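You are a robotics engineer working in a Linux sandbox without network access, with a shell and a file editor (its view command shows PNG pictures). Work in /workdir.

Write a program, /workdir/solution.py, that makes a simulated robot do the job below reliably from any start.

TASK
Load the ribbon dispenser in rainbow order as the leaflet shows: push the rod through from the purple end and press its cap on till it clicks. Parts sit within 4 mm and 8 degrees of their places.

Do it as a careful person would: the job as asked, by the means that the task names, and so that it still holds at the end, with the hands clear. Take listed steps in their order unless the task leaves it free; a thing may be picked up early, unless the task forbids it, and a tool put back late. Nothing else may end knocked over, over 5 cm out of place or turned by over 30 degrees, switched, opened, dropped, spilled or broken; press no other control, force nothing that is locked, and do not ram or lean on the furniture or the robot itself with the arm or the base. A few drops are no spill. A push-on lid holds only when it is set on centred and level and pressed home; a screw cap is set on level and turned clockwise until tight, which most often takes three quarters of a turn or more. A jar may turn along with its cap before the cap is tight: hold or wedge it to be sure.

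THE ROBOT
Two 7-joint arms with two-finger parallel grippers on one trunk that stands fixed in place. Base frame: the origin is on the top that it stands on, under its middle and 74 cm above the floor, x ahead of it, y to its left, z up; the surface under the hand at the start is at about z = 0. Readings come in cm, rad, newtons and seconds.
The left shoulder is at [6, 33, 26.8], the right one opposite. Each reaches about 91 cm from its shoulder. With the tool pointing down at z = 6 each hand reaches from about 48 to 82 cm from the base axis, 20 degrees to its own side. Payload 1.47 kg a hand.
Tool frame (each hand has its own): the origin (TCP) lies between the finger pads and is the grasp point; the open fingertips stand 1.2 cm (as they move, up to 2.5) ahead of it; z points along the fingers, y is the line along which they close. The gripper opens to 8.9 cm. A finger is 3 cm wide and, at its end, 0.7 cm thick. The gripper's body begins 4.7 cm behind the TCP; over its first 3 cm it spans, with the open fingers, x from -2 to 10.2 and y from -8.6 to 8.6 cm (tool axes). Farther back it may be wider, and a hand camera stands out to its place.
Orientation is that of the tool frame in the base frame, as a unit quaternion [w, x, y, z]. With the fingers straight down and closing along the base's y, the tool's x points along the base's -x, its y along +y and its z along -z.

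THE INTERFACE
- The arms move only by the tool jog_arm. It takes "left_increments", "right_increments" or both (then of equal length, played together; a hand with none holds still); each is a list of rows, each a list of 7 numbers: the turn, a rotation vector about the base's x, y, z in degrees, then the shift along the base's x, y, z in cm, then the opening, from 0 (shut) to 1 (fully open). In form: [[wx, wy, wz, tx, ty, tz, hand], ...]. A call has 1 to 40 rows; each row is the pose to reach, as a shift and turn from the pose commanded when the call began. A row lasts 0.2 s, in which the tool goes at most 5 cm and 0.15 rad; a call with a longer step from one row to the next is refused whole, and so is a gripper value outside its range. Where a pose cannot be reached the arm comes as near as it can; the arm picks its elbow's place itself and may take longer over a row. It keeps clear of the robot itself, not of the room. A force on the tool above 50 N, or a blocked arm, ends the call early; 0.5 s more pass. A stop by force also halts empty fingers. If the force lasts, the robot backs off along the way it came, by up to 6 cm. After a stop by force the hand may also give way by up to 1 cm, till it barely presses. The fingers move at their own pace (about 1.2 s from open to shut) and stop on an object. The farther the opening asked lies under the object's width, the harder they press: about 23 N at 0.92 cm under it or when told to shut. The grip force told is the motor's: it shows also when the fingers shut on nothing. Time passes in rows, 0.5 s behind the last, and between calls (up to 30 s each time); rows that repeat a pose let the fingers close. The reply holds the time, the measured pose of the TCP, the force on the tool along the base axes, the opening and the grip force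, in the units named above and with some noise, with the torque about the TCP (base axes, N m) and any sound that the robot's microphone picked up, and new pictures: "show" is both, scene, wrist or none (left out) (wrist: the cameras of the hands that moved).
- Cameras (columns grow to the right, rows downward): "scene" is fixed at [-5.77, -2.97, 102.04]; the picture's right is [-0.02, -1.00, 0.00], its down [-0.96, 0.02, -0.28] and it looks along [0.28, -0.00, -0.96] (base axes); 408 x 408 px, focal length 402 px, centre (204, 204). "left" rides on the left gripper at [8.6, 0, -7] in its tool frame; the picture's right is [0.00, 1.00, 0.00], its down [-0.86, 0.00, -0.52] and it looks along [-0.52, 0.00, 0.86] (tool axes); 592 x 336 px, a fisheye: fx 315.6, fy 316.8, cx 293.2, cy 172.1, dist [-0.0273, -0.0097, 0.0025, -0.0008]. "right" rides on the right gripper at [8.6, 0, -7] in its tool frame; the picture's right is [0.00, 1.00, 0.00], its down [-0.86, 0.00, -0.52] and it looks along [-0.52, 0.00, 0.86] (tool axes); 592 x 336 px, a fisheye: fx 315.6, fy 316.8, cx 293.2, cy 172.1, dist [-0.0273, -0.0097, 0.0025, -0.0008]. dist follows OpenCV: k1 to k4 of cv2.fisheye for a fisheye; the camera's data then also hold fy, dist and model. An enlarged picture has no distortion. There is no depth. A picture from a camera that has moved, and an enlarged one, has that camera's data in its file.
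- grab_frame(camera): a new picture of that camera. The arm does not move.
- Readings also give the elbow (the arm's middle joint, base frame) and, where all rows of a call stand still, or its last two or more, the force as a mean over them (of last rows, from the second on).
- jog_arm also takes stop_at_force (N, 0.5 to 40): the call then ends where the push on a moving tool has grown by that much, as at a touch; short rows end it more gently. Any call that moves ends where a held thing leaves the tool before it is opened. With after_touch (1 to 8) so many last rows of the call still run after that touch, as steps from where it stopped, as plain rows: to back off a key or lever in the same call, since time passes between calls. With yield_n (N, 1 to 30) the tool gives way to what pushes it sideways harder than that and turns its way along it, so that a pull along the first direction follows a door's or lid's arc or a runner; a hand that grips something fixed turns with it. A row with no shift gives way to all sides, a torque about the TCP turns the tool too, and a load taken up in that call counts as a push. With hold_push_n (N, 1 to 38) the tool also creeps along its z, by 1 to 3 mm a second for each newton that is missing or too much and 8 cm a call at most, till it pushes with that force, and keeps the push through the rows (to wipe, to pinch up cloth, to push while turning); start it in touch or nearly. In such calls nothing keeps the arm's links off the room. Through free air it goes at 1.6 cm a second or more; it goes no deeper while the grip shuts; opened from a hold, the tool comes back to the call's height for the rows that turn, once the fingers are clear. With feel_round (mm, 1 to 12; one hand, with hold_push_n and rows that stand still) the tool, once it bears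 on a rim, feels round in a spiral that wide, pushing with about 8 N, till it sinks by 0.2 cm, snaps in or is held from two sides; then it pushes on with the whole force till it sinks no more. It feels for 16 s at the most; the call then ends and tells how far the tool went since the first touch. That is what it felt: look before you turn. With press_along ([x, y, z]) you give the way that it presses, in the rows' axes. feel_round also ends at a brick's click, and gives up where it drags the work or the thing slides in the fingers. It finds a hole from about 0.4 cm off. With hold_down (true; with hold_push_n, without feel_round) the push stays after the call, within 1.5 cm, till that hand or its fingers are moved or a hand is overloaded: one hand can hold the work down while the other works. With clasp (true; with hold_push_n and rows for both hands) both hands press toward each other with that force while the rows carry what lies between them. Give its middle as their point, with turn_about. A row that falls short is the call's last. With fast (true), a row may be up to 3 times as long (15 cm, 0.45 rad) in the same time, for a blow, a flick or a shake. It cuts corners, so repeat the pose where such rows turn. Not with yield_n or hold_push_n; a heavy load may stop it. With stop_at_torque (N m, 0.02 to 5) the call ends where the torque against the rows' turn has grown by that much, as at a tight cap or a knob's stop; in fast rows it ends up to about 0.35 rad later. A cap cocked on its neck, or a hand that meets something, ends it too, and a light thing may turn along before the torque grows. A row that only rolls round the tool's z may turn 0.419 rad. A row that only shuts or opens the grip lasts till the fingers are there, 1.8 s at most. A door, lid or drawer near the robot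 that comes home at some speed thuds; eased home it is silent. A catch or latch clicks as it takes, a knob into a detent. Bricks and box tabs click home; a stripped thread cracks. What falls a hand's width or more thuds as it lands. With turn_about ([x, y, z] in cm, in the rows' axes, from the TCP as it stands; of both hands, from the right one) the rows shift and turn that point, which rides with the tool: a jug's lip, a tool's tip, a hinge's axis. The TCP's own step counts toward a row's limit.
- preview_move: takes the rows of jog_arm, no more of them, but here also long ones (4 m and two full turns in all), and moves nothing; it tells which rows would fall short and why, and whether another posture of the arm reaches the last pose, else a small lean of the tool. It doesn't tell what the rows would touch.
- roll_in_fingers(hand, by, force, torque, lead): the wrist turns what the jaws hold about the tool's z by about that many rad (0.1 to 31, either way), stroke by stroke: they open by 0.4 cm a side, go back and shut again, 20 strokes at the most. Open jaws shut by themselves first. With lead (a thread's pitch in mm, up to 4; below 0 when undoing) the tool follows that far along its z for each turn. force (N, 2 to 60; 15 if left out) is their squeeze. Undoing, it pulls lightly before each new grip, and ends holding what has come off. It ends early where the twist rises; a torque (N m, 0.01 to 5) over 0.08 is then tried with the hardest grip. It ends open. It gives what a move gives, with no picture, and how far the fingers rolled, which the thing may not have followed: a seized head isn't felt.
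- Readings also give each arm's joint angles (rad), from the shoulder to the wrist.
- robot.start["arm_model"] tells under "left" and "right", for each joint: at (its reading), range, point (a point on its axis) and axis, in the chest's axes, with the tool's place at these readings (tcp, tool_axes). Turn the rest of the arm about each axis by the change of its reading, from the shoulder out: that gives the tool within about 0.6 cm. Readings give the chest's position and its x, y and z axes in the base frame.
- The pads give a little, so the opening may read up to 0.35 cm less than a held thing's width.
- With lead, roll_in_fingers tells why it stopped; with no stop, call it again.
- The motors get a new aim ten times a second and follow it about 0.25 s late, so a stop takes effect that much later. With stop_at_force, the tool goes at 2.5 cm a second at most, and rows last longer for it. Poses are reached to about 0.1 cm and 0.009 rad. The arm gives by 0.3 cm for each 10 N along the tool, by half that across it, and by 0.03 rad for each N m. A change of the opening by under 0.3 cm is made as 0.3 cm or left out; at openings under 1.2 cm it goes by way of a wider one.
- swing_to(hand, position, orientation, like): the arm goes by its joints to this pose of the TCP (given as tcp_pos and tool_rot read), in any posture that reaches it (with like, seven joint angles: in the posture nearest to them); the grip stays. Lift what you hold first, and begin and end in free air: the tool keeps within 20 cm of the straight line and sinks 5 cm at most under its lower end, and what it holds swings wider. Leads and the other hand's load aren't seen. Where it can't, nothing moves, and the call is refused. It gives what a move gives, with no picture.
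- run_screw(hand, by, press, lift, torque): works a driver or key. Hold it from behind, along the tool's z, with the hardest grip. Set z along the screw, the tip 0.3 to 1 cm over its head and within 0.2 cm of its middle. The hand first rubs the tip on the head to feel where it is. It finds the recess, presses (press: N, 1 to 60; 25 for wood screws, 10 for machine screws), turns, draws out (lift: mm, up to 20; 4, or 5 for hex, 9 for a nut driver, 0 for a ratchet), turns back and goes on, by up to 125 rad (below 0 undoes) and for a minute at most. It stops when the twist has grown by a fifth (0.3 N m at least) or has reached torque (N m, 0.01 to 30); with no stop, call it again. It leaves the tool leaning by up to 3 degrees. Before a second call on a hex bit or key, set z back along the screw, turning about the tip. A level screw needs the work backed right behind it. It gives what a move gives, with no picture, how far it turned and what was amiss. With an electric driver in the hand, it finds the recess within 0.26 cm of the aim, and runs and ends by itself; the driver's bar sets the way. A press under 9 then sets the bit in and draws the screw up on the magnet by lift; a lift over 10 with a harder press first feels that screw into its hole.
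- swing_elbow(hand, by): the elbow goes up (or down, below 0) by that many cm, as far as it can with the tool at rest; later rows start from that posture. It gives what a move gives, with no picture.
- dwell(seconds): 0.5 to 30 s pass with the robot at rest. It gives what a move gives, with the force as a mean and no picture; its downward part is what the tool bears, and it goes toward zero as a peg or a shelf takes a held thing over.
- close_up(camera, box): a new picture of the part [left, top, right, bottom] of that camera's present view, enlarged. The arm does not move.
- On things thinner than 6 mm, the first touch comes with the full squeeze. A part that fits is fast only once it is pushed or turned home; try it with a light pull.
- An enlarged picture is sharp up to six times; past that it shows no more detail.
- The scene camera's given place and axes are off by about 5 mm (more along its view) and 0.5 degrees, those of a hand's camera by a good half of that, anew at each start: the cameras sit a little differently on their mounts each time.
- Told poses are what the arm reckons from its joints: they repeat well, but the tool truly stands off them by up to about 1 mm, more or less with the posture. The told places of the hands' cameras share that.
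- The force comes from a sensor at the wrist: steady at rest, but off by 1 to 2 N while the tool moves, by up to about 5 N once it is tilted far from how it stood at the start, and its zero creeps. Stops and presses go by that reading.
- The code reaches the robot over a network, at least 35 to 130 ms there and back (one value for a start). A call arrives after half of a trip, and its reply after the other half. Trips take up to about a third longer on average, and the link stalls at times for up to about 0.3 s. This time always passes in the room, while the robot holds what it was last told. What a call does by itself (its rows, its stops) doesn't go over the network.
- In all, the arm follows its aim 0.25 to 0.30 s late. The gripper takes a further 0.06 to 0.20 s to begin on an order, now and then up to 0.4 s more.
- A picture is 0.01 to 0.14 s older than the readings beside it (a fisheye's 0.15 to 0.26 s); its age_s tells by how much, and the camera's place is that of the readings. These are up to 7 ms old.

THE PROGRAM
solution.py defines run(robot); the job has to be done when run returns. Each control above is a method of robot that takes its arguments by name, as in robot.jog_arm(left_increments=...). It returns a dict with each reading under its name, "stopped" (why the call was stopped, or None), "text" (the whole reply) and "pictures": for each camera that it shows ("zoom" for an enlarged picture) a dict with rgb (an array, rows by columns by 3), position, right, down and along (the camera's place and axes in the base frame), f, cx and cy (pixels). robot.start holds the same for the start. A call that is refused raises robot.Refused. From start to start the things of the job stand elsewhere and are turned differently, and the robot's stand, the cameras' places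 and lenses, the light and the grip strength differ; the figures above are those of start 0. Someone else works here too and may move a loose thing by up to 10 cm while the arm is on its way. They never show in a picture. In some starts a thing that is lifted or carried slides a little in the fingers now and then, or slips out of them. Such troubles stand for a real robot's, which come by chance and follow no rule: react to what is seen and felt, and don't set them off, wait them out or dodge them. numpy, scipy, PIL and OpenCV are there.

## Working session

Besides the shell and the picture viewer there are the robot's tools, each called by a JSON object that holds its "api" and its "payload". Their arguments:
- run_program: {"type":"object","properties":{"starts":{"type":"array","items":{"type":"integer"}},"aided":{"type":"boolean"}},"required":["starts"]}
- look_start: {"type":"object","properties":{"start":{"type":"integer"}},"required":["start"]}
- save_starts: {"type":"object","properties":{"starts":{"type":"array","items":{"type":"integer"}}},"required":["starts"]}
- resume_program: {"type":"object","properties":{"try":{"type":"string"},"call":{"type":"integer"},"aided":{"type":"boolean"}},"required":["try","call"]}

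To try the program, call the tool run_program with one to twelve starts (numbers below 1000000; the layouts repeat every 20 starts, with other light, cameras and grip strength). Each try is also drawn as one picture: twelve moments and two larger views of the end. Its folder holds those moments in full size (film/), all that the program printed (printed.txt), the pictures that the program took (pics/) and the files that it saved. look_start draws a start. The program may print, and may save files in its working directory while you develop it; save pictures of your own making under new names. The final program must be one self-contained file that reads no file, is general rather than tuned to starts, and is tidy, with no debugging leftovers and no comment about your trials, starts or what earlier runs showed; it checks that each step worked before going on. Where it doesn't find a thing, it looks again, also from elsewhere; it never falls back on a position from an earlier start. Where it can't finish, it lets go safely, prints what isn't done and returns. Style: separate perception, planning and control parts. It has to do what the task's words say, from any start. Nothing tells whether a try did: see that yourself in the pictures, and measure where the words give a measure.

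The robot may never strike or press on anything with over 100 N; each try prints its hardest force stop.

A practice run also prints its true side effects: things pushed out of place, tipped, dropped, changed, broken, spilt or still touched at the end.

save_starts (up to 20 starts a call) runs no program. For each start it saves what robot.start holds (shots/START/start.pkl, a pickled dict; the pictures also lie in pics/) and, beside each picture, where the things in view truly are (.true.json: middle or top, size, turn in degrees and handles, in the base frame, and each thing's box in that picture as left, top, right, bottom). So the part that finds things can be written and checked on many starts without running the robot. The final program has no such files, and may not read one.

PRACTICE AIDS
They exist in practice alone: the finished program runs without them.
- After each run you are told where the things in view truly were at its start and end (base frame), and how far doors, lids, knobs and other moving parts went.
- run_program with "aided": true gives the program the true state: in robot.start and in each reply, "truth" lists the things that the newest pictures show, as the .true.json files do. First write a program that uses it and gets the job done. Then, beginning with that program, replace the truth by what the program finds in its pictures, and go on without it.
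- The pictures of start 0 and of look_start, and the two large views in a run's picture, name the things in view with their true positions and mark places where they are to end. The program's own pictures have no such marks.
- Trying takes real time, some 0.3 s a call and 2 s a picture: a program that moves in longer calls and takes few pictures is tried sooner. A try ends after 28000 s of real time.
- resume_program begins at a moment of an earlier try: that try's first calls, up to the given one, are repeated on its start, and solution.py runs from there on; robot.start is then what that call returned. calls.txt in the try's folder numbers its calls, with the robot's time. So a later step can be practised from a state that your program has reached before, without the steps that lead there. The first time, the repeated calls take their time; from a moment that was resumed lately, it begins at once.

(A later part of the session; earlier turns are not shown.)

```bash
cd /workdir && cat src/h_task.py
```

```text
# ---------------------------------------------------------------- control: looking and handling

# Where a hand takes pictures, as x, y to its own side, and whether its camera looks inward (1) or outward (-1).
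SURVEY_PLACES = ((33, 29, 1), (30, 14, 1), (33, 0, 1))
SEARCH_PLACES = ((48, 18, 1), (46, 22, -1), (30, 18, -1), (20, 6, 1))


class Handler:
    """Looks at the parts, takes them and lays them down."""

    def __init__(self, robot):
        self.rig, self.world = Rig(robot), World()

    def check_stop(self, arm, goal, stopped):
        """A move may only be stopped by a touch just before its goal. A goal is barred after a hard stop or after
        two touches."""
        touched = "as was asked" in (stopped or "")
        if stopped and not (touched and arm.pose.apart(goal)[0] < 0.25):
            arm.setbacks += [goal] * (1 if touched else 0 if "left the tool" in stopped else 2)
            raise (Blocked if arm.barred_from(goal) else Trouble)("the %s hand was %s" % (arm.hand, stopped))

    def move(self, arm, goal, **options):
        """A straight move that has to get to its goal."""
        self.check_stop(arm, goal, arm.jog(goal, **options))
        if arm.pose.apart(goal)[0] > 0.6:
            arm.aim = arm.pose
            arm.setbacks += [goal] * 2
            raise NoWay("the %s hand falls short of its goal" % arm.hand)

    def swing(self, arm, goal, onward):
        route = plan_route(arm, goal, Space(self.world), onward)
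        if route is None:
            raise NoWay("the %s hand has no free way" % arm.hand)
        for pose, joints in route:
            self.check_stop(arm, goal, arm.swing(pose, joints))

    def travel(self, arm, goal, onward=None):
        """Up from between the parts, and over them to a pose, from where it may go straight onward; tight places are
        left and entered in a straight line."""
        if arm.aim.p[2] < HOVER - 0.5:
            self.move(arm, hovering(arm.aim))
        try:
            self.swing(arm, goal, onward)
        except NoWay:
            arm.setbacks += [goal] * 2
            self.move(arm, more_in_the_open(arm.aim))
            self.swing(arm, more_in_the_open(goal), onward or goal)
            del arm.setbacks[-2:]
        self.move(arm, goal)

    def park(self, *arms):
        for arm in sorted(arms, key=lambda arm: arm.side * arm.aim.p[1]):
            if arm.aim.apart(arm.kinematics.parked)[0] > 1:
                self.travel(arm, arm.kinematics.parked)

    def pictures(self, places):
        """Each hand in turn passes over its half of the table and takes pictures."""
        self.park(*self.rig.arms)
        views = []
        for arm in self.rig.arms:
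            arm.fingers(FULL_GAP)
            for x, y, inward in places:
                with contextlib.suppress(NoWay):
                    self.travel(arm, pointing_down([x, arm.side * y, 25], inward * arm.side * np.pi / 2))
                if not arm.camera.calibrated:
                    arm.camera.calibrate()
                views.append(arm.camera.picture())
            self.park(arm)
        return views

    def survey(self):
        views = self.pictures(SURVEY_PLACES)
        self.world.survey(views)
        if self.world.missing:
            self.world.survey(views + self.pictures(SEARCH_PLACES))
        if self.world.missing:
            raise Trouble("not found: " + ", ".join(self.world.missing))

    def loads(self, but=None):
        return [(arm.load.shape, arm.pose * arm.load.pose) for arm in self.rig.arms if arm.load and arm is not but]

    def snap(self, arm, shape, pose):
        return arm.camera.close_up(pose(shape.middle + (shape.corners - shape.middle) * (1 + 1.2 / shape.radius)))

    def measure(self, name, shape, guesses, views, freedom, slack, others):
        """Fits a part to close views, from each guess in turn till one is borne out well. Returns the pose and how
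        well the worst view bears it out."""
        def starts():
            yield guesses[0], slack
            yield vote(shape, guesses[0], views, freedom, 0.8, others), 0.25
            yield from ((guess, slack) for guess in guesses[1:])

        best, pose = 0.38, None
        for guess, its_slack in starts():
            fitted, support = fit(shape, guess, views, freedom, its_slack, others)
            if np.nan_to_num(support).min() > best:
                best, pose = np.nan_to_num(support).min(), fitted
            if best > 0.7:
                break
        if pose is None:
            raise Trouble("the %s is not as expected" % name)
        return pose, best

    def look_at(self, arm, name, slack=0.7, views=None):
        """Measures a loose part anew from close by."""
        shape, pose = self.world.shape(name), self.world.poses[name]
        if name == "cradle" and not leans(name, pose):
            pose = Pose.level(pose.p * [1, 1, 0], pose.yaw)
        views, others = views or [self.snap(arm, shape, pose)], self.world.bodies(name) + self.loads()
        guesses = [pose * Pose(shift) for shift in (0 * X, 0.5 * X, -0.5 * X, 0.6 * Y, -0.6 * Y)] + tilted(name, pose)
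        freedom = usual_freedom(name, pose)
        pose, _ = self.measure(name, shape, guesses, views, freedom, slack, others)
        if name == "cap" and cap_is_backwards(views, pose):
            pose, _ = self.measure(name, shape, [pose * END_FOR_END], views, freedom, 0.3, others)
        self.world.poses[name] = pose
        return pose

    def look_at_load(self, arm, views=None):
        """Measures how the part now sits in the fingers. Returns how sure that is."""
        name, shape, pose, _, _ = arm.load
        if not arm.holding:
            raise Trouble("the %s has slipped out" % name)
        views, others = views or [self.snap(arm, shape, arm.pose * pose)], self.world.bodies() + self.loads(arm)
        guesses = [arm.pose * pose.shifted(slide) for slide in (0, 0.6 * Z, -0.6 * Z, 0.6 * X, -0.6 * X)]
        guesses += tilted(name, arm.pose * pose)
        pose, support = self.measure(name, shape, guesses, views, freedom_of(IN_HAND, pose), 0.7, others)
        arm.load = arm.load._replace(pose=arm.pose.inverse * pose)
        return support

    def follow_load(self, arm):
        """The same where the last measurement will do if the picture tells too little."""
        try:
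            self.look_at_load(arm)
        except Trouble:
            if not arm.holding:
                raise

    def approach(self, name, transfer):
        """Brings the open hand over a part. Returns whether the part lies as was planned for."""
        arm, self.world.poses[name], grip, _ = transfer
        self.park(arm.other)
        arm.fingers(opening_for(grip.width))
        self.travel(arm, hovering(transfer.pose * grip.tool))
        return self.look_at(arm, name).axis @ transfer.pose.axis > 0.99

    def grasp(self, name, arm, grip):
        planned = self.world.poses[name] * grip.tool
        top = self.world.poses[name](self.world.shape(name).corners)[:, 2].max()
        up = Z - planned.R[2, 1] * planned.R[:, 1]  # as steeply as the fingers can pass the part's sides
        above = up / up[2] * (top + 1.5 - planned(hand_shape(grip.width).corners)[:, 2].min())
        self.move(arm, planned.shifted(above))
        tool = self.look_at(arm, name, 0.4) * grip.tool
        if tool.apart(planned)[1] > 0.3:
            raise Trouble("the %s lies otherwise than it seemed" % name)
        self.move(arm, tool.shifted(above))
        self.move(arm, tool, stop_at_force=5)
        arm.fingers(grip.width - 1.2)
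        if not -0.5 < arm.gap - grip.width < 0.3:
            arm.fingers(opening_for(grip.width))
            raise Trouble("the fingers did not close on the %s" % name)
        origin = self.world.poses.pop(name)
        in_hand = Pose(arm.pose.inverse(origin.p) * [1, 0, 1], grip.tool.R.T)
        arm.load = Load(name, self.world.shape(name), in_hand, grip.width, origin)

    def lift(self, arm):
        self.move(arm, arm.aim.shifted(Z * 2), step=0.7)
        self.move(arm, hovering(arm.aim), step=1.5)
        self.follow_load(arm)

    def take(self, name, transfer):
        """Picks a part up if it lies as was planned for, and returns whether it does. A grip that fails is a setback."""
        try:
            if self.approach(name, transfer):
                self.grasp(name, transfer.arm, transfer.grip)
                self.lift(transfer.arm)
        except Trouble:
            transfer.arm.setbacks.append(transfer.pose * transfer.grip.tool)
            raise
        return transfer.arm.load is not None

    def let_go(self, arm):
        name, _, pose, width, _ = arm.load
        self.world.poses[name], arm.load = arm.pose * pose, None
        arm.fingers(width + 1.1)
        self.move(arm, hovering(arm.aim), step=1.5)

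    def lay_down(self, arm, goal):
        name = arm.load.name
        self.travel(arm, hovering(arm.tool_for(goal)))
        self.follow_load(arm)
        tool = arm.tool_for(goal)
        if not arm.jog(tool.shifted(Z * 0.8), stop_at_force=5):
            arm.jog(tool.shifted(Z * -0.3), step=0.1, stop_at_force=3)
        if not arm.holding or arm.pose.p[2] > tool.p[2] + 1.0:
            arm.setbacks += [tool] * 2
            raise Trouble("the %s did not come down as it should" % name)
        self.let_go(arm)
        self.world.poses[name] = goal
        self.look_at(arm, name)


# ---------------------------------------------------------------- the job

LOADING_ORDER = ("red", "blue", "orange", "green", "yellow")  # the ends first, while the fingers have room
ROUNDS = 12  # after a trouble, the table is surveyed anew and the job taken up where it stands
HELD_PRESS, FIRM_PRESS = 23.0, 36.0  # N on the cap: through the grip, and through the shut fingers


class Job(Handler):
    """The steps of the leaflet."""

    def __init__(self, robot):
        super().__init__(robot)
        self.work_place, self.bad_places = None, []

    @property
    def clicked(self):
        return "snap" in self.rig.sounds or "click" in self.rig.sounds

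    @property
    def cradle(self):
        return self.world.poses["cradle"]

    def carry_cradle(self):
        """Brings the cradle to the best place for the work. Returns whether there is one."""
        goals = [(cost + 3 * sum(same_place(goal, bad) for bad in self.bad_places), goal)
                 for cost, goal in work_places(self.rig, self.world)]
        transfer = plan_removal(self.rig, self.world, "cradle", working_grips("cradle"), goals)
        if transfer:
            if not self.take("cradle", transfer):
                raise Trouble("the cradle lies otherwise than it seemed")
            self.lay_down(transfer.arm, transfer.goal)
        return bool(transfer)

    def place_cradle(self):
        """Sees to it that the cradle stands where both hands can work at its ends."""
        if self.world.caught("rod") or self.work_place and same_place(self.work_place, self.cradle):
            return
        will_do = workable(self.rig, self.world)
        if not will_do or any(same_place(self.cradle, bad) for bad in self.bad_places):
            if not self.carry_cradle() and not will_do:
                raise Trouble("the cradle cannot be brought to a place with room around it")
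        self.work_place = self.cradle

    def drop_work_place(self):
        if self.work_place:
            self.bad_places.append(self.work_place)
        self.work_place = None

    def pick_up(self, name, arms, grips, goal, goal_space):
        """Takes a part so that it can go to the goal, and returns the hand; or else only makes that easier."""
        poses = alike_poses(name, self.world.poses[name])
        direct = plan_transfer(arms, poses, grips, [(0, goal)], Space(self.world, taking=name), goal_space)
        transfer = direct or plan_removal(self.rig, self.world, name, any_grips(name), free_places(self.world, name, arms[0]))
        if transfer is None:
            beside_cradle = np.linalg.norm(poses[0].p - self.cradle.p) < 13
            raise (BadPlace if beside_cradle else Trouble)("no hand can take the %s" % name)
        if self.take(name, transfer) and not direct:
            self.lay_down(transfer.arm, transfer.goal)
        return transfer.arm if transfer.arm.load else None

    def fetch(self, name, arms, goal):
        """Gets a part into one of these hands, held so that it can go to the goal; if need be, it is first moved."""
        grips = working_grips(name, self.world.seated)
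        goal_space = Space(self.world, ["cradle"] if name in RAINBOW else [], name)
        arms = [arm for arm in arms if can_put(arm, grips, goal, goal_space)]
        if not arms:
            raise BadPlace("no hand can bring the %s to its place" % name)
        for _ in range(6):
            try:
                arm = self.pick_up(name, arms, grips, goal, goal_space)
            except Blocked as trouble:  # away from the cradle, whose place is not to blame
                raise Trouble(trouble) from trouble
            if arm:
                return arm
        raise Trouble("the %s does not come to lie well" % name)

    def check_grip(self, arm):
        self.look_at_load(arm)
        if not still_fit(arm.load, self.world.seated):
            raise Trouble("the %s has slid in the fingers" % arm.load.name)

    def check_seated(self, arm, name):
        self.look_at(arm, "cradle", 0.4)
        self.world.poses[name] = self.cradle * home(name)
        if np.any(np.greater(off_home(name, self.look_at(arm, name, 0.4), self.cradle), (0.3, 0.1))):
            raise Trouble("the %s is not in its place" % name)
        self.world.seat(name)

    def lower_spool(self, arm, name, miss):
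        """Takes aim anew and lowers a spool, by miss off its slot's middle. Returns whether it went in."""
        inward = -X * np.sign(home(name).p[0]) * (name in RAINBOW[::4])

        def tool_at(offset):
            return arm.tool_for(self.cradle * home(name).shifted(offset))

        self.move(arm, tool_at(0.4 * inward + Z * 6.2))
        self.check_grip(arm)
        self.look_at(arm, "cradle", 0.3)
        lowest = max(-0.1, lowest_fingertips(name, self.world.seated) - tool_at(0)(Z * fingertip(arm.load.width))[2])
        aim = 0.06 * inward + X * miss
        self.move(arm, tool_at(0.4 * inward + Z * 6.2))
        if not arm.jog(tool_at(0.4 * inward + Z * 2.8), stop_at_force=5):
            self.move(arm, tool_at(aim + Z * 2.8), step=0.15)
            arm.jog(tool_at(aim + Z * lowest), step=0.2, stop_at_force=6)
        went_in = arm.pose.p[2] < tool_at(Z * (lowest + 0.45)).p[2]
        if not went_in:
            self.move(arm, arm.aim.shifted(Z * 2.5), step=1.0)
        return went_in

    def load_spool(self, name):
        arm = self.fetch(name, self.rig.arms, self.cradle * home(name))
        tool = arm.tool_for(self.cradle * home(name))
        self.travel(arm, Pose([*self.cradle.p[:2], HOVER + 0.5], tool.R), tool)
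        self.look_at(arm, "cradle")
        if not any(self.lower_spool(arm, name, miss) for miss in (0, 0, 0.12, -0.12)):
            raise Trouble("the %s spool does not go into its slot" % name)
        self.let_go(arm)
        self.check_seated(arm, name)

    def back(self, arm, grip, standoff):
        """Sets the fingers down behind an end of the cradle."""
        self.travel(arm, hovering(self.cradle * grip.tool.shifted(X * standoff)))
        arm.fingers(FULL_GAP)
        self.look_at(arm, "cradle")
        arm.fingers(grip.width)
        self.move(arm, self.cradle * grip.tool.shifted(X * standoff + Z * 4))
        self.move(arm, self.cradle * grip.tool.shifted(X * standoff), stop_at_force=5)
        arm.jog(self.cradle * grip.tool, step=0.2, stop_at_force=3)

    def line_up_rod(self, arm, helper):
        """Brings the rod's tip before its hole, as the other hand's camera sees the two from both sides."""
        self.fetch("rod", [arm], self.cradle * STARTS["rod"])
        self.travel(arm, hovering(arm.tool_for(self.cradle * STARTS["rod"])), arm.tool_for(self.cradle * home("rod")))
        self.check_grip(arm)
        self.travel(helper, self.cradle * LOOKOUTS[0])
        self.look_at(helper, "cradle")
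        self.move(arm, hovering(arm.tool_for(self.cradle * STARTS["rod"])))
        self.move(arm, arm.tool_for(self.cradle * STARTS["rod"]), stop_at_force=5)
        for lookouts in (LOOKOUTS, LOOKOUTS[::-1], LOOKOUTS):
            cradle_views, rod_views = [], []
            for lookout in lookouts:
                self.travel(helper, self.cradle * lookout)
                cradle_views.append(self.snap(helper, self.world.shape("cradle"), self.cradle))
                rod_views.append(self.snap(helper, arm.load.shape, arm.pose * arm.load.pose))
            if not in_rainbow_order(cradle_views, self.look_at(helper, "cradle", 0.4, cradle_views)):
                raise Trouble("the spools are not in their order")
            support = self.look_at_load(arm, rod_views)
            self.move(arm, arm.tool_for(self.cradle * STARTS["rod"]))
            if support > 0.6:
                break

    def insert_rod(self):
        arm, helper = crew(self.rig, self.cradle).values()
        if self.world.caught("rod"):
            self.approach("rod", Transfer(arm, self.world.poses["rod"], working_grips("rod")[0], None))
            self.grasp("rod", arm, working_grips("rod")[0])
        else:
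            self.line_up_rod(arm, helper)
        goal = arm.tool_for(self.cradle * home("rod"))
        self.back(helper, BEHIND_WALL, -0.6)
        arm.jog(goal.shifted(-self.cradle.axis * 0.6), step=0.6, stop_at_force=10)
        if not arm.holding or arm.pose.apart(goal)[0] > 0.7:
            raise Trouble("the rod does not go through")
        self.move(helper, helper.aim.shifted(-self.cradle.axis * 1.5))
        self.let_go(arm)
        self.move(helper, hovering(helper.aim))
        self.check_seated(arm, "rod")

    def squeeze(self, arm, helper, most):
        """The hands close in on cap and knob step by step till the cap clicks or the force is reached; then they
        ease off, and the one behind the knob stands clear."""
        axis, unloaded = self.cradle.axis, arm.force
        for _ in range(20):
            if (self.clicked or (unloaded - arm.force) @ axis > most
                    or self.rig.shift_both({arm: 0.15 * axis, helper: -0.15 * axis})):
                break
        self.rig.shift_both({hand: hand.pose.p - hand.aim.p for hand in self.rig.arms})
        self.move(helper, helper.aim.shifted(axis))

    def put_cap_on(self, arm, helper):
        self.fetch("cap", [arm], self.cradle * STARTS["cap"])
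        self.travel(arm, hovering(arm.tool_for(self.cradle * home("cap"))), arm.tool_for(self.cradle * STARTS["cap"]))
        self.back(helper, BEHIND_KNOB, 1.0)
        self.look_at(arm, "cradle")
        self.move(arm, hovering(arm.tool_for(self.cradle * STARTS["cap"])))
        self.move(arm, arm.tool_for(self.cradle * STARTS["cap"]), stop_at_force=5)
        self.check_grip(arm)
        self.move(arm, arm.tool_for(self.cradle * STARTS["cap"]))
        goal, self.rig.sounds = arm.tool_for(self.cradle * home("cap")), ""
        arm.jog(goal, step=0.15, stop_at_force=5)
        if not arm.holding or arm.pose.apart(goal)[0] > 0.8:
            self.move(arm, arm.tool_for(self.cradle * STARTS["cap"]))
            raise Trouble("the cap does not go onto the rod")
        try:
            self.squeeze(arm, helper, HELD_PRESS)
        finally:
            self.let_go(arm)

    def push_cap_home(self, arm, helper):
        """Presses with the shut fingers behind the cap, which bears more than a grip does."""
        self.back(helper, BEHIND_KNOB, 1.0)
        self.back(arm, BEHIND_CAP, -2.0)
        self.squeeze(arm, helper, FIRM_PRESS)
        self.move(arm, arm.aim.shifted(-self.cradle.axis))
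        self.move(arm, hovering(arm.aim))
        arm.fingers(FULL_GAP)

    def press_cap(self):
        helper, arm = crew(self.rig, self.cradle).values()
        if not self.world.caught("cap"):
            self.put_cap_on(arm, helper)
        if not self.clicked:
            self.push_cap_home(arm, helper)
        self.move(helper, hovering(helper.aim))
        helper.fingers(FULL_GAP)
        if not self.clicked:
            raise Trouble("the cap does not click")
        self.check_seated(arm, "cap")
        self.world.unseat("rod")
        self.check_seated(helper, "rod")

    def work(self):
        if "cap" in self.world.seated and not self.clicked:
            self.world.unseat("cap")
        if "cap" not in self.world.seated:
            self.place_cradle()
        for name in LOADING_ORDER:
            if name not in self.world.seated:
                self.load_spool(name)
        if "rod" not in self.world.seated:
            self.insert_rod()
        if "cap" not in self.world.seated:
            self.press_cap()

    def draw_out(self, arm):
        """Takes the held rod back out of the cradle; if it holds fast, it is let go there."""
        short = way_to_go("rod", arm.pose * arm.load.pose, self.cradle)
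        if short is not None:
            goal = arm.aim.shifted(self.cradle.axis * (TRAVEL["rod"] - short + 1.5))
            if short < 8 or arm.jog(goal, step=0.6, stop_at_force=10):
                self.let_go(arm)

    def put_back(self, arm):
        """Lays the held part down where it came from, or else on a free place, or else on whatever lies below."""
        name, origin = arm.load.name, arm.load.origin
        good_origin = not leans(name, origin) and origin.p[2] < (3 if name in TRAVEL else AXLE_HEIGHT + 0.3)
        for attempt in range(0 if good_origin else 1, 4):
            goal = arm.holding and (place_for_load(arm, self.world) if attempt else origin)
            if not goal:
                break
            with contextlib.suppress(Trouble):
                self.park(arm.other)
                self.lay_down(arm, goal)
        if arm.holding:
            arm.jog(Pose(arm.aim.p * [1, 1, 0], arm.aim.R), stop_at_force=3)
            self.let_go(arm)
        arm.load = None

    def free_hands(self):
        """Whatever went wrong, leaves both hands empty and parked."""
        for arm in self.rig.arms:
            if arm.holding and arm.load.name == "rod":
                self.draw_out(arm)
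            if arm.load:
                self.put_back(arm)
        self.park(*self.rig.arms)

    def give_up(self):
        with contextlib.suppress(Trouble):
            self.free_hands()
        undone = [name for name in (*RAINBOW, "rod", "cap") if name not in self.world.seated]
        print("Not done: putting in", ", ".join(undone or ["(all is in, but the hands may not be clear)"]))


def run(robot):
    job = Job(robot)
    for _ in range(ROUNDS):
        try:
            job.free_hands()
            job.survey()
            job.work()
            job.free_hands()
            print("The dispenser is loaded.")
            return
        except Trouble as trouble:
            print("Trouble: %s." % trouble)
            if isinstance(trouble, (Blocked, BadPlace)):
                job.drop_work_place()
    job.give_up()
```

```bash
cd /workdir && cat src/e_kin.py src/f_plan.py
```

```text
# ---------------------------------------------------------------- planning: postures

ELBOW_LIMIT = 35.0  # the room may end close beside the arm: the left elbow stays about over its base
SWIVEL = 2  # the joint that swings the elbow sideways
LEAST_BEND, WRIST_LIMIT = 0.75, 2.75  # rad, of the elbow and of the last joint


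def pointing_down(position, camera_bearing):
    """The tool pose with the fingers straight down and the camera standing out in this direction."""
    return Pose(position, turn(Z * camera_bearing) @ np.diag([1.0, -1, -1]))


class Kinematics:
    """The joints of one arm."""

    def __init__(self, start, hand):
        model, chest = start["arm_model"][hand], np.array(start["chest position"])
        self.side = 1 if hand == "left" else -1
        self.at, self.limits = np.array(model["at"]), np.array(model["range"]) + [0.06, -0.06]
        self.limits[3, 0], self.limits[6] = LEAST_BEND, (-WRIST_LIMIT, WRIST_LIMIT)
        self.points, self.axes = np.array(model["point"]) + chest, unit(np.array(model["axis"]))
        self.tool = Pose(model["tcp"] + chest, Rotation.from_matrix(np.transpose(model["tool_axes"])).as_matrix())
        self.shoulder = self.points[0]
        self.parked = pointing_down([44, 34 if hand == "left" else -38, 32], self.side * np.pi / 2)
        self.parked_joints = self.posture(self.parked)

    def chain(self, joints):
        """The tool's pose, and a point and the axis of each joint."""
        link, points, axes = Pose(), [], []
        for point, axis, angle in zip(self.points, self.axes, joints - self.at):
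            points.append(link(point))
            axes.append(link.R @ axis)
            rotation = turn(axis * angle)
            link = link * Pose(point - rotation @ point, rotation)
        return link * self.tool, np.array(points), np.array(axes)

    def reach(self, pose, joints, held=None):
        """The joints, but for one that is held, moved as little as may be till the tool has this pose; and the
        elbow's place."""
        joints, free = joints.copy(), np.arange(7) != held
        for _ in range(15):
            tool, points, axes = self.chain(joints)
            error = np.r_[(pose.p - tool.p) / 30, cv2.Rodrigues(pose.R @ tool.R.T)[0].ravel()]
            if np.abs(error).max() < 2e-3:
                return joints, points[3]
            slope = np.r_[np.cross(axes, tool.p - points).T / 30, axes.T][:, free]
            step = slope.T @ np.linalg.solve(slope @ slope.T + 1e-4 * np.eye(6), error)
            joints[free] += step * min(1, 0.5 / np.abs(step).max())
        return None, None

    def allows(self, joints, elbow, spare):
        return (joints is not None and elbow[1] < ELBOW_LIMIT
                and np.all((joints > self.limits[:, 0] + spare) & (joints < self.limits[:, 1] - spare)))

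    def posture(self, pose, spare=0.0, onward=None):
        """Joint angles that reach the pose with the elbow up and off the wall and with some rad to spare, and from
        which a straight move to the pose onward does too; or None."""
        line = pose.p - self.shoulder
        bearing = np.arctan2(line[1], line[0])
        if not 8 < np.linalg.norm(line[:2]) < 80:
            return None
        upright = np.array([-self.side * bearing, 0, 0, 2.2, 0, 1, -self.side * wrap(bearing - pose.yaw)])
        upright = self.reach(pose, upright, SWIVEL)[0]
        if upright is None or upright[3] > self.limits[3, 1] + 0.06:
            return None
        for swivel in (0, 0.25, -0.25, 0.5, -0.5, 0.75):
            joints, elbow = self.reach(pose, upright + swivel * np.eye(7)[SWIVEL], SWIVEL)
            if self.allows(joints, elbow, spare) and (onward is None or self.allows(*self.reach(onward, joints), spare)):
                return joints
        return None

    def balls(self, joints):
        """The centres and radii of balls that take in the arm and its hand."""
        tool, points, _ = self.chain(joints)
        spine = [self.shoulder - Z * 20, *points[[0, 2, 3, 4, 6]]]
        links = np.concatenate([np.linspace(a, b, 8) for a, b in zip(spine, spine[1:])])
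        hand = tool([(0, 0, 0), (0, 4, -5), (0, -4, -5), (-1, 0, -10), (8, 0, -9)])
        return np.r_[links, hand], np.r_[np.full(len(links), 5.5), 3, 4, 4, 5.5, 3.5]


def arms_apart(arm, joints, other_joints):
    """The gap between an arm and the other one in these postures."""
    (ours, radii), (theirs, other_radii) = arm.kinematics.balls(joints), arm.other.kinematics.balls(other_joints)
    return (np.linalg.norm(ours[:, None] - theirs, axis=2) - radii[:, None] - other_radii).min()
# ---------------------------------------------------------------- planning: room, grips and routes

HOVER = 12.5  # height of the TCP at which a hand and its load pass over the parts
LEAST_ROOM, ROUTE_ROOM = 0.4, 1.2  # cm around the hand, at a part and on its way
SPARE = 0.025  # rad left in each joint at the work place
MIDDLE = np.array([32.0, 0, 0])
WALLS = (GRID[..., 0] > 63) | (GRID[..., 1] > 48)  # where the surveyed table ends, the room may end too
WIDTHS = {"cradle": TROUGH_WIDTH, "rod": 2 * KNOB_RADIUS, "cap": 2 * KNOB_RADIUS,
          **dict.fromkeys(RAINBOW, 2 * SPOOL_RADIUS)}
KNOB_OVERHANG = 0.65  # fingers stand this far off the middle of a knob, so that they stay clear of the wall
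Grip = collections.namedtuple("Grip", "tool width cost")  # the tool's pose in the part's frame
Transfer = collections.namedtuple("Transfer", "arm pose grip goal")


def roof(solid, pose):
    """The height of a solid's top over the cells of the grid."""
    corners, heights = pose(solid.corners), np.zeros(GRID.shape[:2])
    inside, normals = footprint(corners), solid.planes[:, :3] @ pose.R.T
    upward = normals[:, 2] > 0.4
    tops = ((pose.p - GRID[inside]) @ normals[upward].T - solid.planes[upward, 3]) / normals[upward, 2]
    heights[inside] = tops.min(axis=1, initial=corners[:, 2].max())
    return heights


class Space:
    """The room above the table without some of the parts, as the distance from any point to the nearest thing.
    The outlines of unknown things are drawn wide; around a part being taken, some cells may be shaved off them."""

    def __init__(self, world, without=(), taking=None, shave=0):
        heights = np.where(WALLS, 30, world.clutter)
        if shave:
            heights = np.where(around(taking, world.poses[taking]) < 5, ndimage.minimum_filter(heights, 2 * shave + 1), heights)
        if world.on_a_rest(taking):  # a rest leaves its own part free to be taken
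            heights = np.where(around(taking, world.poses[taking]) < 4, 0, heights)
        for x, y, radius, height in FIXTURES:
            heights = np.maximum(heights, height * (np.linalg.norm(GRID - [x, y, 0], axis=-1) < radius))
        for name, pose in world.poses.items():
            for solid in world.shape(name).solids if name not in (*without, taking) else ():
                heights = np.maximum(heights, roof(solid, pose))
        self.distance = (ndimage.distance_transform_edt(heights[..., None] <= np.arange(0, 30, CELL)) - 0.5) * CELL

    def room(self, points):
        """The least distance of the points, which lie along the last axis but one."""
        places = np.moveaxis(cells(points), -1, 0)
        return ndimage.map_coordinates(self.distance, places, order=1, mode="nearest").min(axis=-1)


def crowding(room):
    """The cost of having little room."""
    return np.where(room < LEAST_ROOM, np.inf, 1 / np.clip(room, LEAST_ROOM, 4))


def finite(options):
    """Of things that come with their costs, those that can be done, the cheapest first."""
    return sorted((option for option in options if np.isfinite(option[0])), key=lambda option: option[0])


def opening_for(width):
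    return round(width + 1.6, 1)


def hand_points(grip):
    """The open hand around a part, in the part's frame."""
    return grip.tool(hand_shape(opening_for(grip.width)).points)


def cost_of_hand(grip, pose, space, allowance=0.0):
    """The crowding of the open hand around a part at a pose; it has to be clear of the table and not too flat."""
    points, steepness = pose(hand_points(grip)), -(pose * grip.tool).R[2, 2]
    if points[:, 2].min() < 0.1 or steepness < 0.55:
        return np.inf
    return crowding(space.room(points) + allowance) + np.arccos(min(steepness, 1))


def cost_of_leaving(grip, goal, space):
    """To let go, a hand opens less than to take."""
    return cost_of_hand(grip, goal, space, 0.3)


def grip_across(along, level, width, camera_bearing, pitch=0.0, cost=0.0):
    """A grip from above across a part's axis, with the fingers' ends down to this level of the part's frame."""
    tool = Pose(R=turn(Y * pitch)) * pointing_down([0, 0, 0], camera_bearing)
    tips = np.array([along, 0, level + FINGER_HALF * abs(np.sin(pitch))])
    return Grip(tool.shifted(tips - tool.R[:, 2] * fingertip(width)), width, cost)


def working_grips(name, seated=()):
    """The grips with which a part can be put into its place."""
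    if name == "cradle":
        return [grip_across(along, 1.5, TROUGH_WIDTH, bearing, pitch, abs(along) / 4)
                for along in (0, 2, -2, 4, -4) for bearing in (0, np.pi) for pitch in (0, 0.26, -0.26)
                if abs(along + 8 * pitch) < 4.5]
    if name in RAINBOW:
        slot = RAINBOW.index(name)
        along = (0.8 * np.sign(2 - slot) if slot in (0, 4) else
                 0.5 * ((RAINBOW[slot - 1] in seated) - (RAINBOW[slot + 1] in seated)))
        level = -1.0 if along else -0.8
        return [grip_across(along, level, WIDTHS[name], bearing) for bearing in (0, np.pi)]
    return [grip_across(-KNOB_OVERHANG, -0.75, WIDTHS[name], np.pi)]


def still_fit(load, seated):
    """Whether a held part sits near enough to its working grip to be put into its place."""
    finger = Z * (fingertip(load.width) - np.array([[0], [2.5]]))
    off = load.pose.inverse(finger) - working_grips(load.name, seated)[0].tool(finger)
    return np.abs(off[:, 0]).max() < 0.25 and -0.85 < off[0, 2] < 0.4


def lowest_fingertips(name, seated):
    """How far down the fingers can follow a spool: to the trough, or to the rims of its two neighbours."""
    slot = RAINBOW.index(name)
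    return 4.9 if slot not in (0, 4) and {RAINBOW[slot - 1], RAINBOW[slot + 1]} <= set(seated) else 2.9


def any_grips(name):
    """The grips with which a part can at least be moved, or tipped over if it stands on end."""
    slants = list(itertools.product((0, np.pi), np.radians(np.arange(-30, 31, 5))))
    if name == "rod":
        return [grip_across(0, -0.75, WIDTHS[name], *slant) for slant in slants] + [
            grip_across(along, -0.35, 2 * SHAFT_RADIUS, *slant, abs(along - 6) / 4)
            for along in (5.5, 7.5, 9.5, 11.5) for slant in slants]
    radius, half, levels = (KNOB_RADIUS, KNOB_HALF, [-0.95]) if name == "cap" else (SPOOL_RADIUS, SPOOL_HALF, [-1.5, 0.9])
    grips = [grip_across(0, levels[0], 2 * radius, *slant) for slant in slants]
    by_the_faces = [grip_across(0, level, 2 * half, *slant, max(level, 0)) for level in levels for slant in slants]
    grips += [grip._replace(tool=Pose.level([0, 0, 0], np.pi / 2) * grip.tool) for grip in by_the_faces]
    for pitch, side, bearing in itertools.product(np.radians([35, 45, 55, 70, 90]), (1, -1), (0, np.pi)):
        along = FINGER_HALF * np.cos(pitch) - half + 0.25
        depth = min(2 * FINGER_HALF * np.sin(pitch), radius - 0.25) if pitch < 1 else FINGER_HALF + 0.5 * np.cos(pitch)
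        grips.append(grip_across(side * along, -depth, 2 * radius, bearing, side * pitch))
    return grips


def alike_poses(name, pose):
    """The poses that a part may be taken to have, as it is alike all round or end for end."""
    pose = pose.shifted(Z * max(0, -pose(SHAPES[name].corners)[:, 2].min()))
    ends = [pose, pose * END_FOR_END] if name in RAINBOW and not pose.on_end else [pose]
    if name in ("cradle", "rod") or not (pose.on_end or leans(name, pose)):
        return ends
    return [end * Pose(R=turn(X * roll)) for end in ends for roll in np.arange(8) * np.pi / 4]


def hovering(tool):
    return Pose([*tool.p[:2], max(tool.p[2], HOVER)], tool.R)


def more_in_the_open(tool):
    """A little higher and nearer to the middle."""
    inward = MIDDLE - tool.p * [1, 1, 0]
    return tool.shifted(inward * 5 / max(np.linalg.norm(inward), 5) + Z * 2 * (tool.p[2] < 25))


def reaches(arm, tool, other_tool=None, spare=0.0):
    """Whether an arm can come down to a pose from above, with the other one parked or at other_tool."""
    if arm.barred_from(tool) or other_tool is not None and arm.other.barred_from(other_tool):
        return False
    other = arm.other.kinematics.parked_joints if other_tool is None else arm.other.kinematics.posture(other_tool, spare)
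    postures = (arm.kinematics.posture(pose, spare) for pose in (tool, hovering(tool)))
    gap = 2 if other_tool is None else 4.5
    return other is not None and all(q is not None and arms_apart(arm, q, other) > gap for q in postures)


def can_put(arm, grips, goal, space):
    return any(np.isfinite(cost_of_leaving(grip, goal, space)) and reaches(arm, goal * grip.tool) for grip in grips)


def plan_transfer(arms, poses, grips, goals, space, goal_space):
    """The handiest way to bring a part, which may be taken to have any of these poses, to one of the goals, which
    come with their costs; or None."""
    options, can_reach = [], functools.cache(lambda arm, pose, grip: reaches(arm, pose * grip.tool))
    for grip in grips:
        takes = finite((grip.cost + cost_of_hand(grip, pose, space), pose) for pose in poses)
        puts = finite((cost + cost_of_leaving(grip, goal, goal_space), goal) for cost, goal in goals if takes)
        options += [(taking + leaving + 0.05 * abs(wrap(goal.yaw - pose.yaw)) - 0.01 * arm.side * pose.p[1],
                     Transfer(arm, pose, grip, goal)) for taking, pose in takes for leaving, goal in puts for arm in arms]
    return next((t for _, t in finite(options) if can_reach(t.arm, t.pose, t.grip) and can_reach(t.arm, t.goal, t.grip)), None)


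def plan_removal(rig, world, name, grips, goals):
    """The same with either hand, which may come ever closer to the things that hem the part in."""
    poses, space = alike_poses(name, world.poses[name]), Space(world, taking=name)
    transfers = (plan_transfer(rig.arms, poses, grips, goals, Space(world, (), name, shave), space) for shave in range(4))
    return next(filter(None, transfers), None)


def thinned(points):
    return points[np.unique((points / 1.5).round(), axis=0, return_index=True)[1]]


def roomy_poses(needs, lie, side, step=2):
    """Poses on the table that point roughly to the left (side 1) or right (side -1), with their costs, the best
    first. needs pairs spaces with the points that want room in them."""
    places, poses = np.mgrid[14:51:step, -30:31:step, 0:1].reshape(3, -1).T, []
    for yaw in side * np.radians(np.arange(30, 151, 7.5 * step)):
        turned = Pose.level([0, 0, 0], yaw) * lie
        costs = sum(crowding(space.room(turned(points) + places[:, None])) for space, points in needs)
        costs = costs + 0.3 * abs(np.cos(yaw)) + 0.02 * np.linalg.norm((places - MIDDLE) * [2, 1, 0], axis=1)
        poses += [(cost, turned.shifted(place)) for cost, place in zip(costs, places) if np.isfinite(cost)]
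    return finite(poses)


# In the cradle's frame: where rod and cap set out from, and from where the other hand looks at the rod's tip.
STARTS = {"rod": home("rod") * Pose([-(ROD_REACH - KNOB_HALF + 1.5), 0, 0]), "cap": home("cap") * Pose([-3, 0, 0])}
LOOKOUTS = [pointing_down([4, side * 7, HOVER + 2.5], np.pi - side * 0.2) for side in (1, -1)]
# Fingers that back the white wall while the rod goes in, back the knob while the cap goes on, or push the cap.
BEHIND_WALL = Grip(pointing_down([-WALL_OUTSIDE - FINGER_HALF - 0.1, 0, 2.6 + fingertip(3)], np.pi), 3.0, 0)
BEHIND_KNOB = Grip(pointing_down([WALL_OUTSIDE + 2 * KNOB_HALF + FINGER_HALF, 0, 3.3 + fingertip(0)], 0), 0.0, 0)
BEHIND_CAP = Grip(END_FOR_END * BEHIND_KNOB.tool, 0.0, 0)


def crew(rig, cradle):
    """Which arm puts in the rod and which one the cap."""
    return {"rod": rig.right, "cap": rig.left} if cradle.axis[1] < 0 else {"rod": rig.left, "cap": rig.right}


def work_needs(world):
    """The room that loading takes around the cradle, now and once the spools and the rod have left their rests."""
    rod, cap = (hand_points(working_grips(name)[0]) for name in ("rod", "cap"))
    middle = [np.mgrid[-8.5:8.5:12j, -5:5:8j, 0:1].reshape(3, -1).T]
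    ends = [STARTS["cap"](cap), home("cap")(cap), hand_points(BEHIND_WALL), hand_points(BEHIND_KNOB)]
    if not set(RAINBOW) <= set(world.seated):
        middle += [thinned(home(name)(hand_points(grip))) for name in RAINBOW[::4] for grip in working_grips(name)]
    if "rod" not in world.seated:
        ends += [STARTS["rod"](np.r_[rod, KNOB.corners] + X * depth) for depth in np.arange(0, ROD_REACH + 1, 1.5)]
    return [(Space(world, ["cradle"]), np.concatenate(middle)),
            (Space(world, ["cradle", "rod", *RAINBOW]), thinned(np.concatenate(ends)))]


def both_reach(rig, world, cradle):
    """Whether the two arms can work together at the cradle's ends."""
    rod, cap = (working_grips(name)[0].tool for name in ("rod", "cap"))
    rod_arm, cap_arm = crew(rig, cradle).values()
    needs = [(cap_arm, STARTS["cap"] * cap), (rod_arm, home("rod") * rod, STARTS["cap"] * cap),
             (rod_arm, home("rod") * rod, home("cap") * cap), (rod_arm, BEHIND_KNOB.tool, BEHIND_CAP.tool)]
    if "rod" not in world.seated:
        needs = [(rod_arm, STARTS["rod"] * rod, *other) for other in (LOOKOUTS[:1], LOOKOUTS[1:], ())] + needs
    return (abs(cradle.axis[1]) > 0.4
            and all(reaches(arm, *(cradle * tool for tool in tools), spare=SPARE) for arm, *tools in needs)
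            and ("rod" in world.seated or rod_arm.kinematics.posture(
                hovering(cradle * STARTS["rod"] * rod), SPARE, cradle * home("rod") * rod) is not None))


def same_place(pose, other):
    return np.all(np.less(pose.apart(other), (2.5, 0.15)))


def workable(rig, world):
    cradle = world.poses["cradle"]
    return (not leans("cradle", cradle) and both_reach(rig, world, cradle)
            and all(space.room(cradle(points)) > LEAST_ROOM for space, points in work_needs(world)))


def work_places(rig, world, step=2):
    """Poses with their costs at which the cradle can be loaded, if possible with rod and cap taken as they lie."""
    needs, places = work_needs(world), []
    takes = {name: (world.poses[name], working_grips(name)[0], Space(world, ["cradle"], name))
             for name in ("rod", "cap") if name in world.poses}
    for side in (-1, 1):
        arms = crew(rig, Pose.level([0, 0, 0], side * np.pi / 2))
        regrips = sum(not plan_transfer([arms[name]], [pose], [grip], [(0, pose)], space, space)
                      for name, (pose, grip, space) in takes.items())
        options = (option for option in roomy_poses(needs, Pose(), side, step) if both_reach(rig, world, option[1]))
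        for cost, cradle in itertools.islice(options, 30):
            gaps = [np.linalg.norm(np.maximum(np.abs(cradle.inverse(pose.p)[:2]) - (7.25, 3), 0))
                    for pose, _, _ in takes.values()]
            places.append((cost + 0.5 * regrips + sum(max(0, 7 - gap) for gap in gaps), cradle))
    return places if len(places) > 8 or step == 1 else work_places(rig, world, 1)


def free_places(world, name, arm):
    """Poses with their costs at which a part can be laid down so that this arm can take it for its place; a part
    that cannot be tipped over where it is may also be stood on end there."""
    height, dip = LIES[name][name != "cap"]
    grip = working_grips(name, world.seated)[0]
    points = thinned(np.r_[SHAPES[name].points * [1, 1.5, 1], hand_points(grip)])
    options = roomy_poses([(Space(world, [name]), points)], Pose(Z * height, turn(Y * dip)), -arm.side)
    places = list(itertools.islice((option for option in options if reaches(arm, option[1] * grip.tool)), 60))
    height_on_end, dip = LIES[name][-1]
    return places + [(cost + 4, place * Pose(Z * (height_on_end - height), turn(Y * end * dip)))
                     for cost, place in places if name != "rod" for end in (1, -1)]


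def place_for_load(arm, world):
    """The best free place for the part that an arm holds, or None."""
    name, grip, space = arm.load.name, Grip(arm.load.pose.inverse, arm.load.width, 0), Space(world)
    goals = work_places(arm.rig, world) if name == "cradle" else free_places(world, name, arm)
    options = finite((cost + cost_of_leaving(grip, goal, space), goal) for cost, goal in goals)
    return next((goal for _, goal in options if reaches(arm, goal * grip.tool)), None)


def plan_route(arm, goal, space, onward):
    """Poses with their joint angles through which an arm can swing to a goal clear of everything; or None. The way
    may be tight only close to an end that is tight itself."""
    kinematics, points = arm.kinematics, np.concatenate([pose(thinned(shape.points)) for shape, pose in arm.bodies()])
    start, end = arm.joints, kinematics.posture(goal, onward=onward)
    if end is None:
        return None

    def sweep(postures):
        swept = np.array([kinematics.chain(joints)[0](points) for joints in postures])
        gaps = [arms_apart(arm, joints, arm.other.joints) for joints in postures]
        return swept, np.min([space.room(swept), swept[..., 2].min(axis=1) - 2, gaps], axis=0)

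    def is_free(one, other):
        swept, room = sweep(np.linspace(one, other, 6 + int(np.abs(other - one).max() / 0.12)))
        from_ends = np.linalg.norm(swept[:, None] - ends, axis=3).mean(axis=2)
        return np.all(room > np.min(room_at_ends - 0.3 + 0.1 * from_ends, axis=1, initial=ROUTE_ROOM))

    ends, room_at_ends = sweep([start, end])
    between, heading = (arm.aim.p + goal.p) / 2, kinematics.chain((start + end) / 2)[0].yaw
    detours = [pointing_down([*(between + pull * (MIDDLE - between))[:2], between[2] + rise], heading)
               for rise in (0, 5, 11) for pull in (0, 0.5, 1)]
    for stops in [[]] + [[pose] for pose in detours]:
        route = [(pose, kinematics.posture(pose)) for pose in stops] + [(goal, end)]
        legs = [start] + [joints for _, joints in route]
        if all(joints is not None for joints in legs) and all(map(is_free, legs, legs[1:])):
            return route
    return None
```

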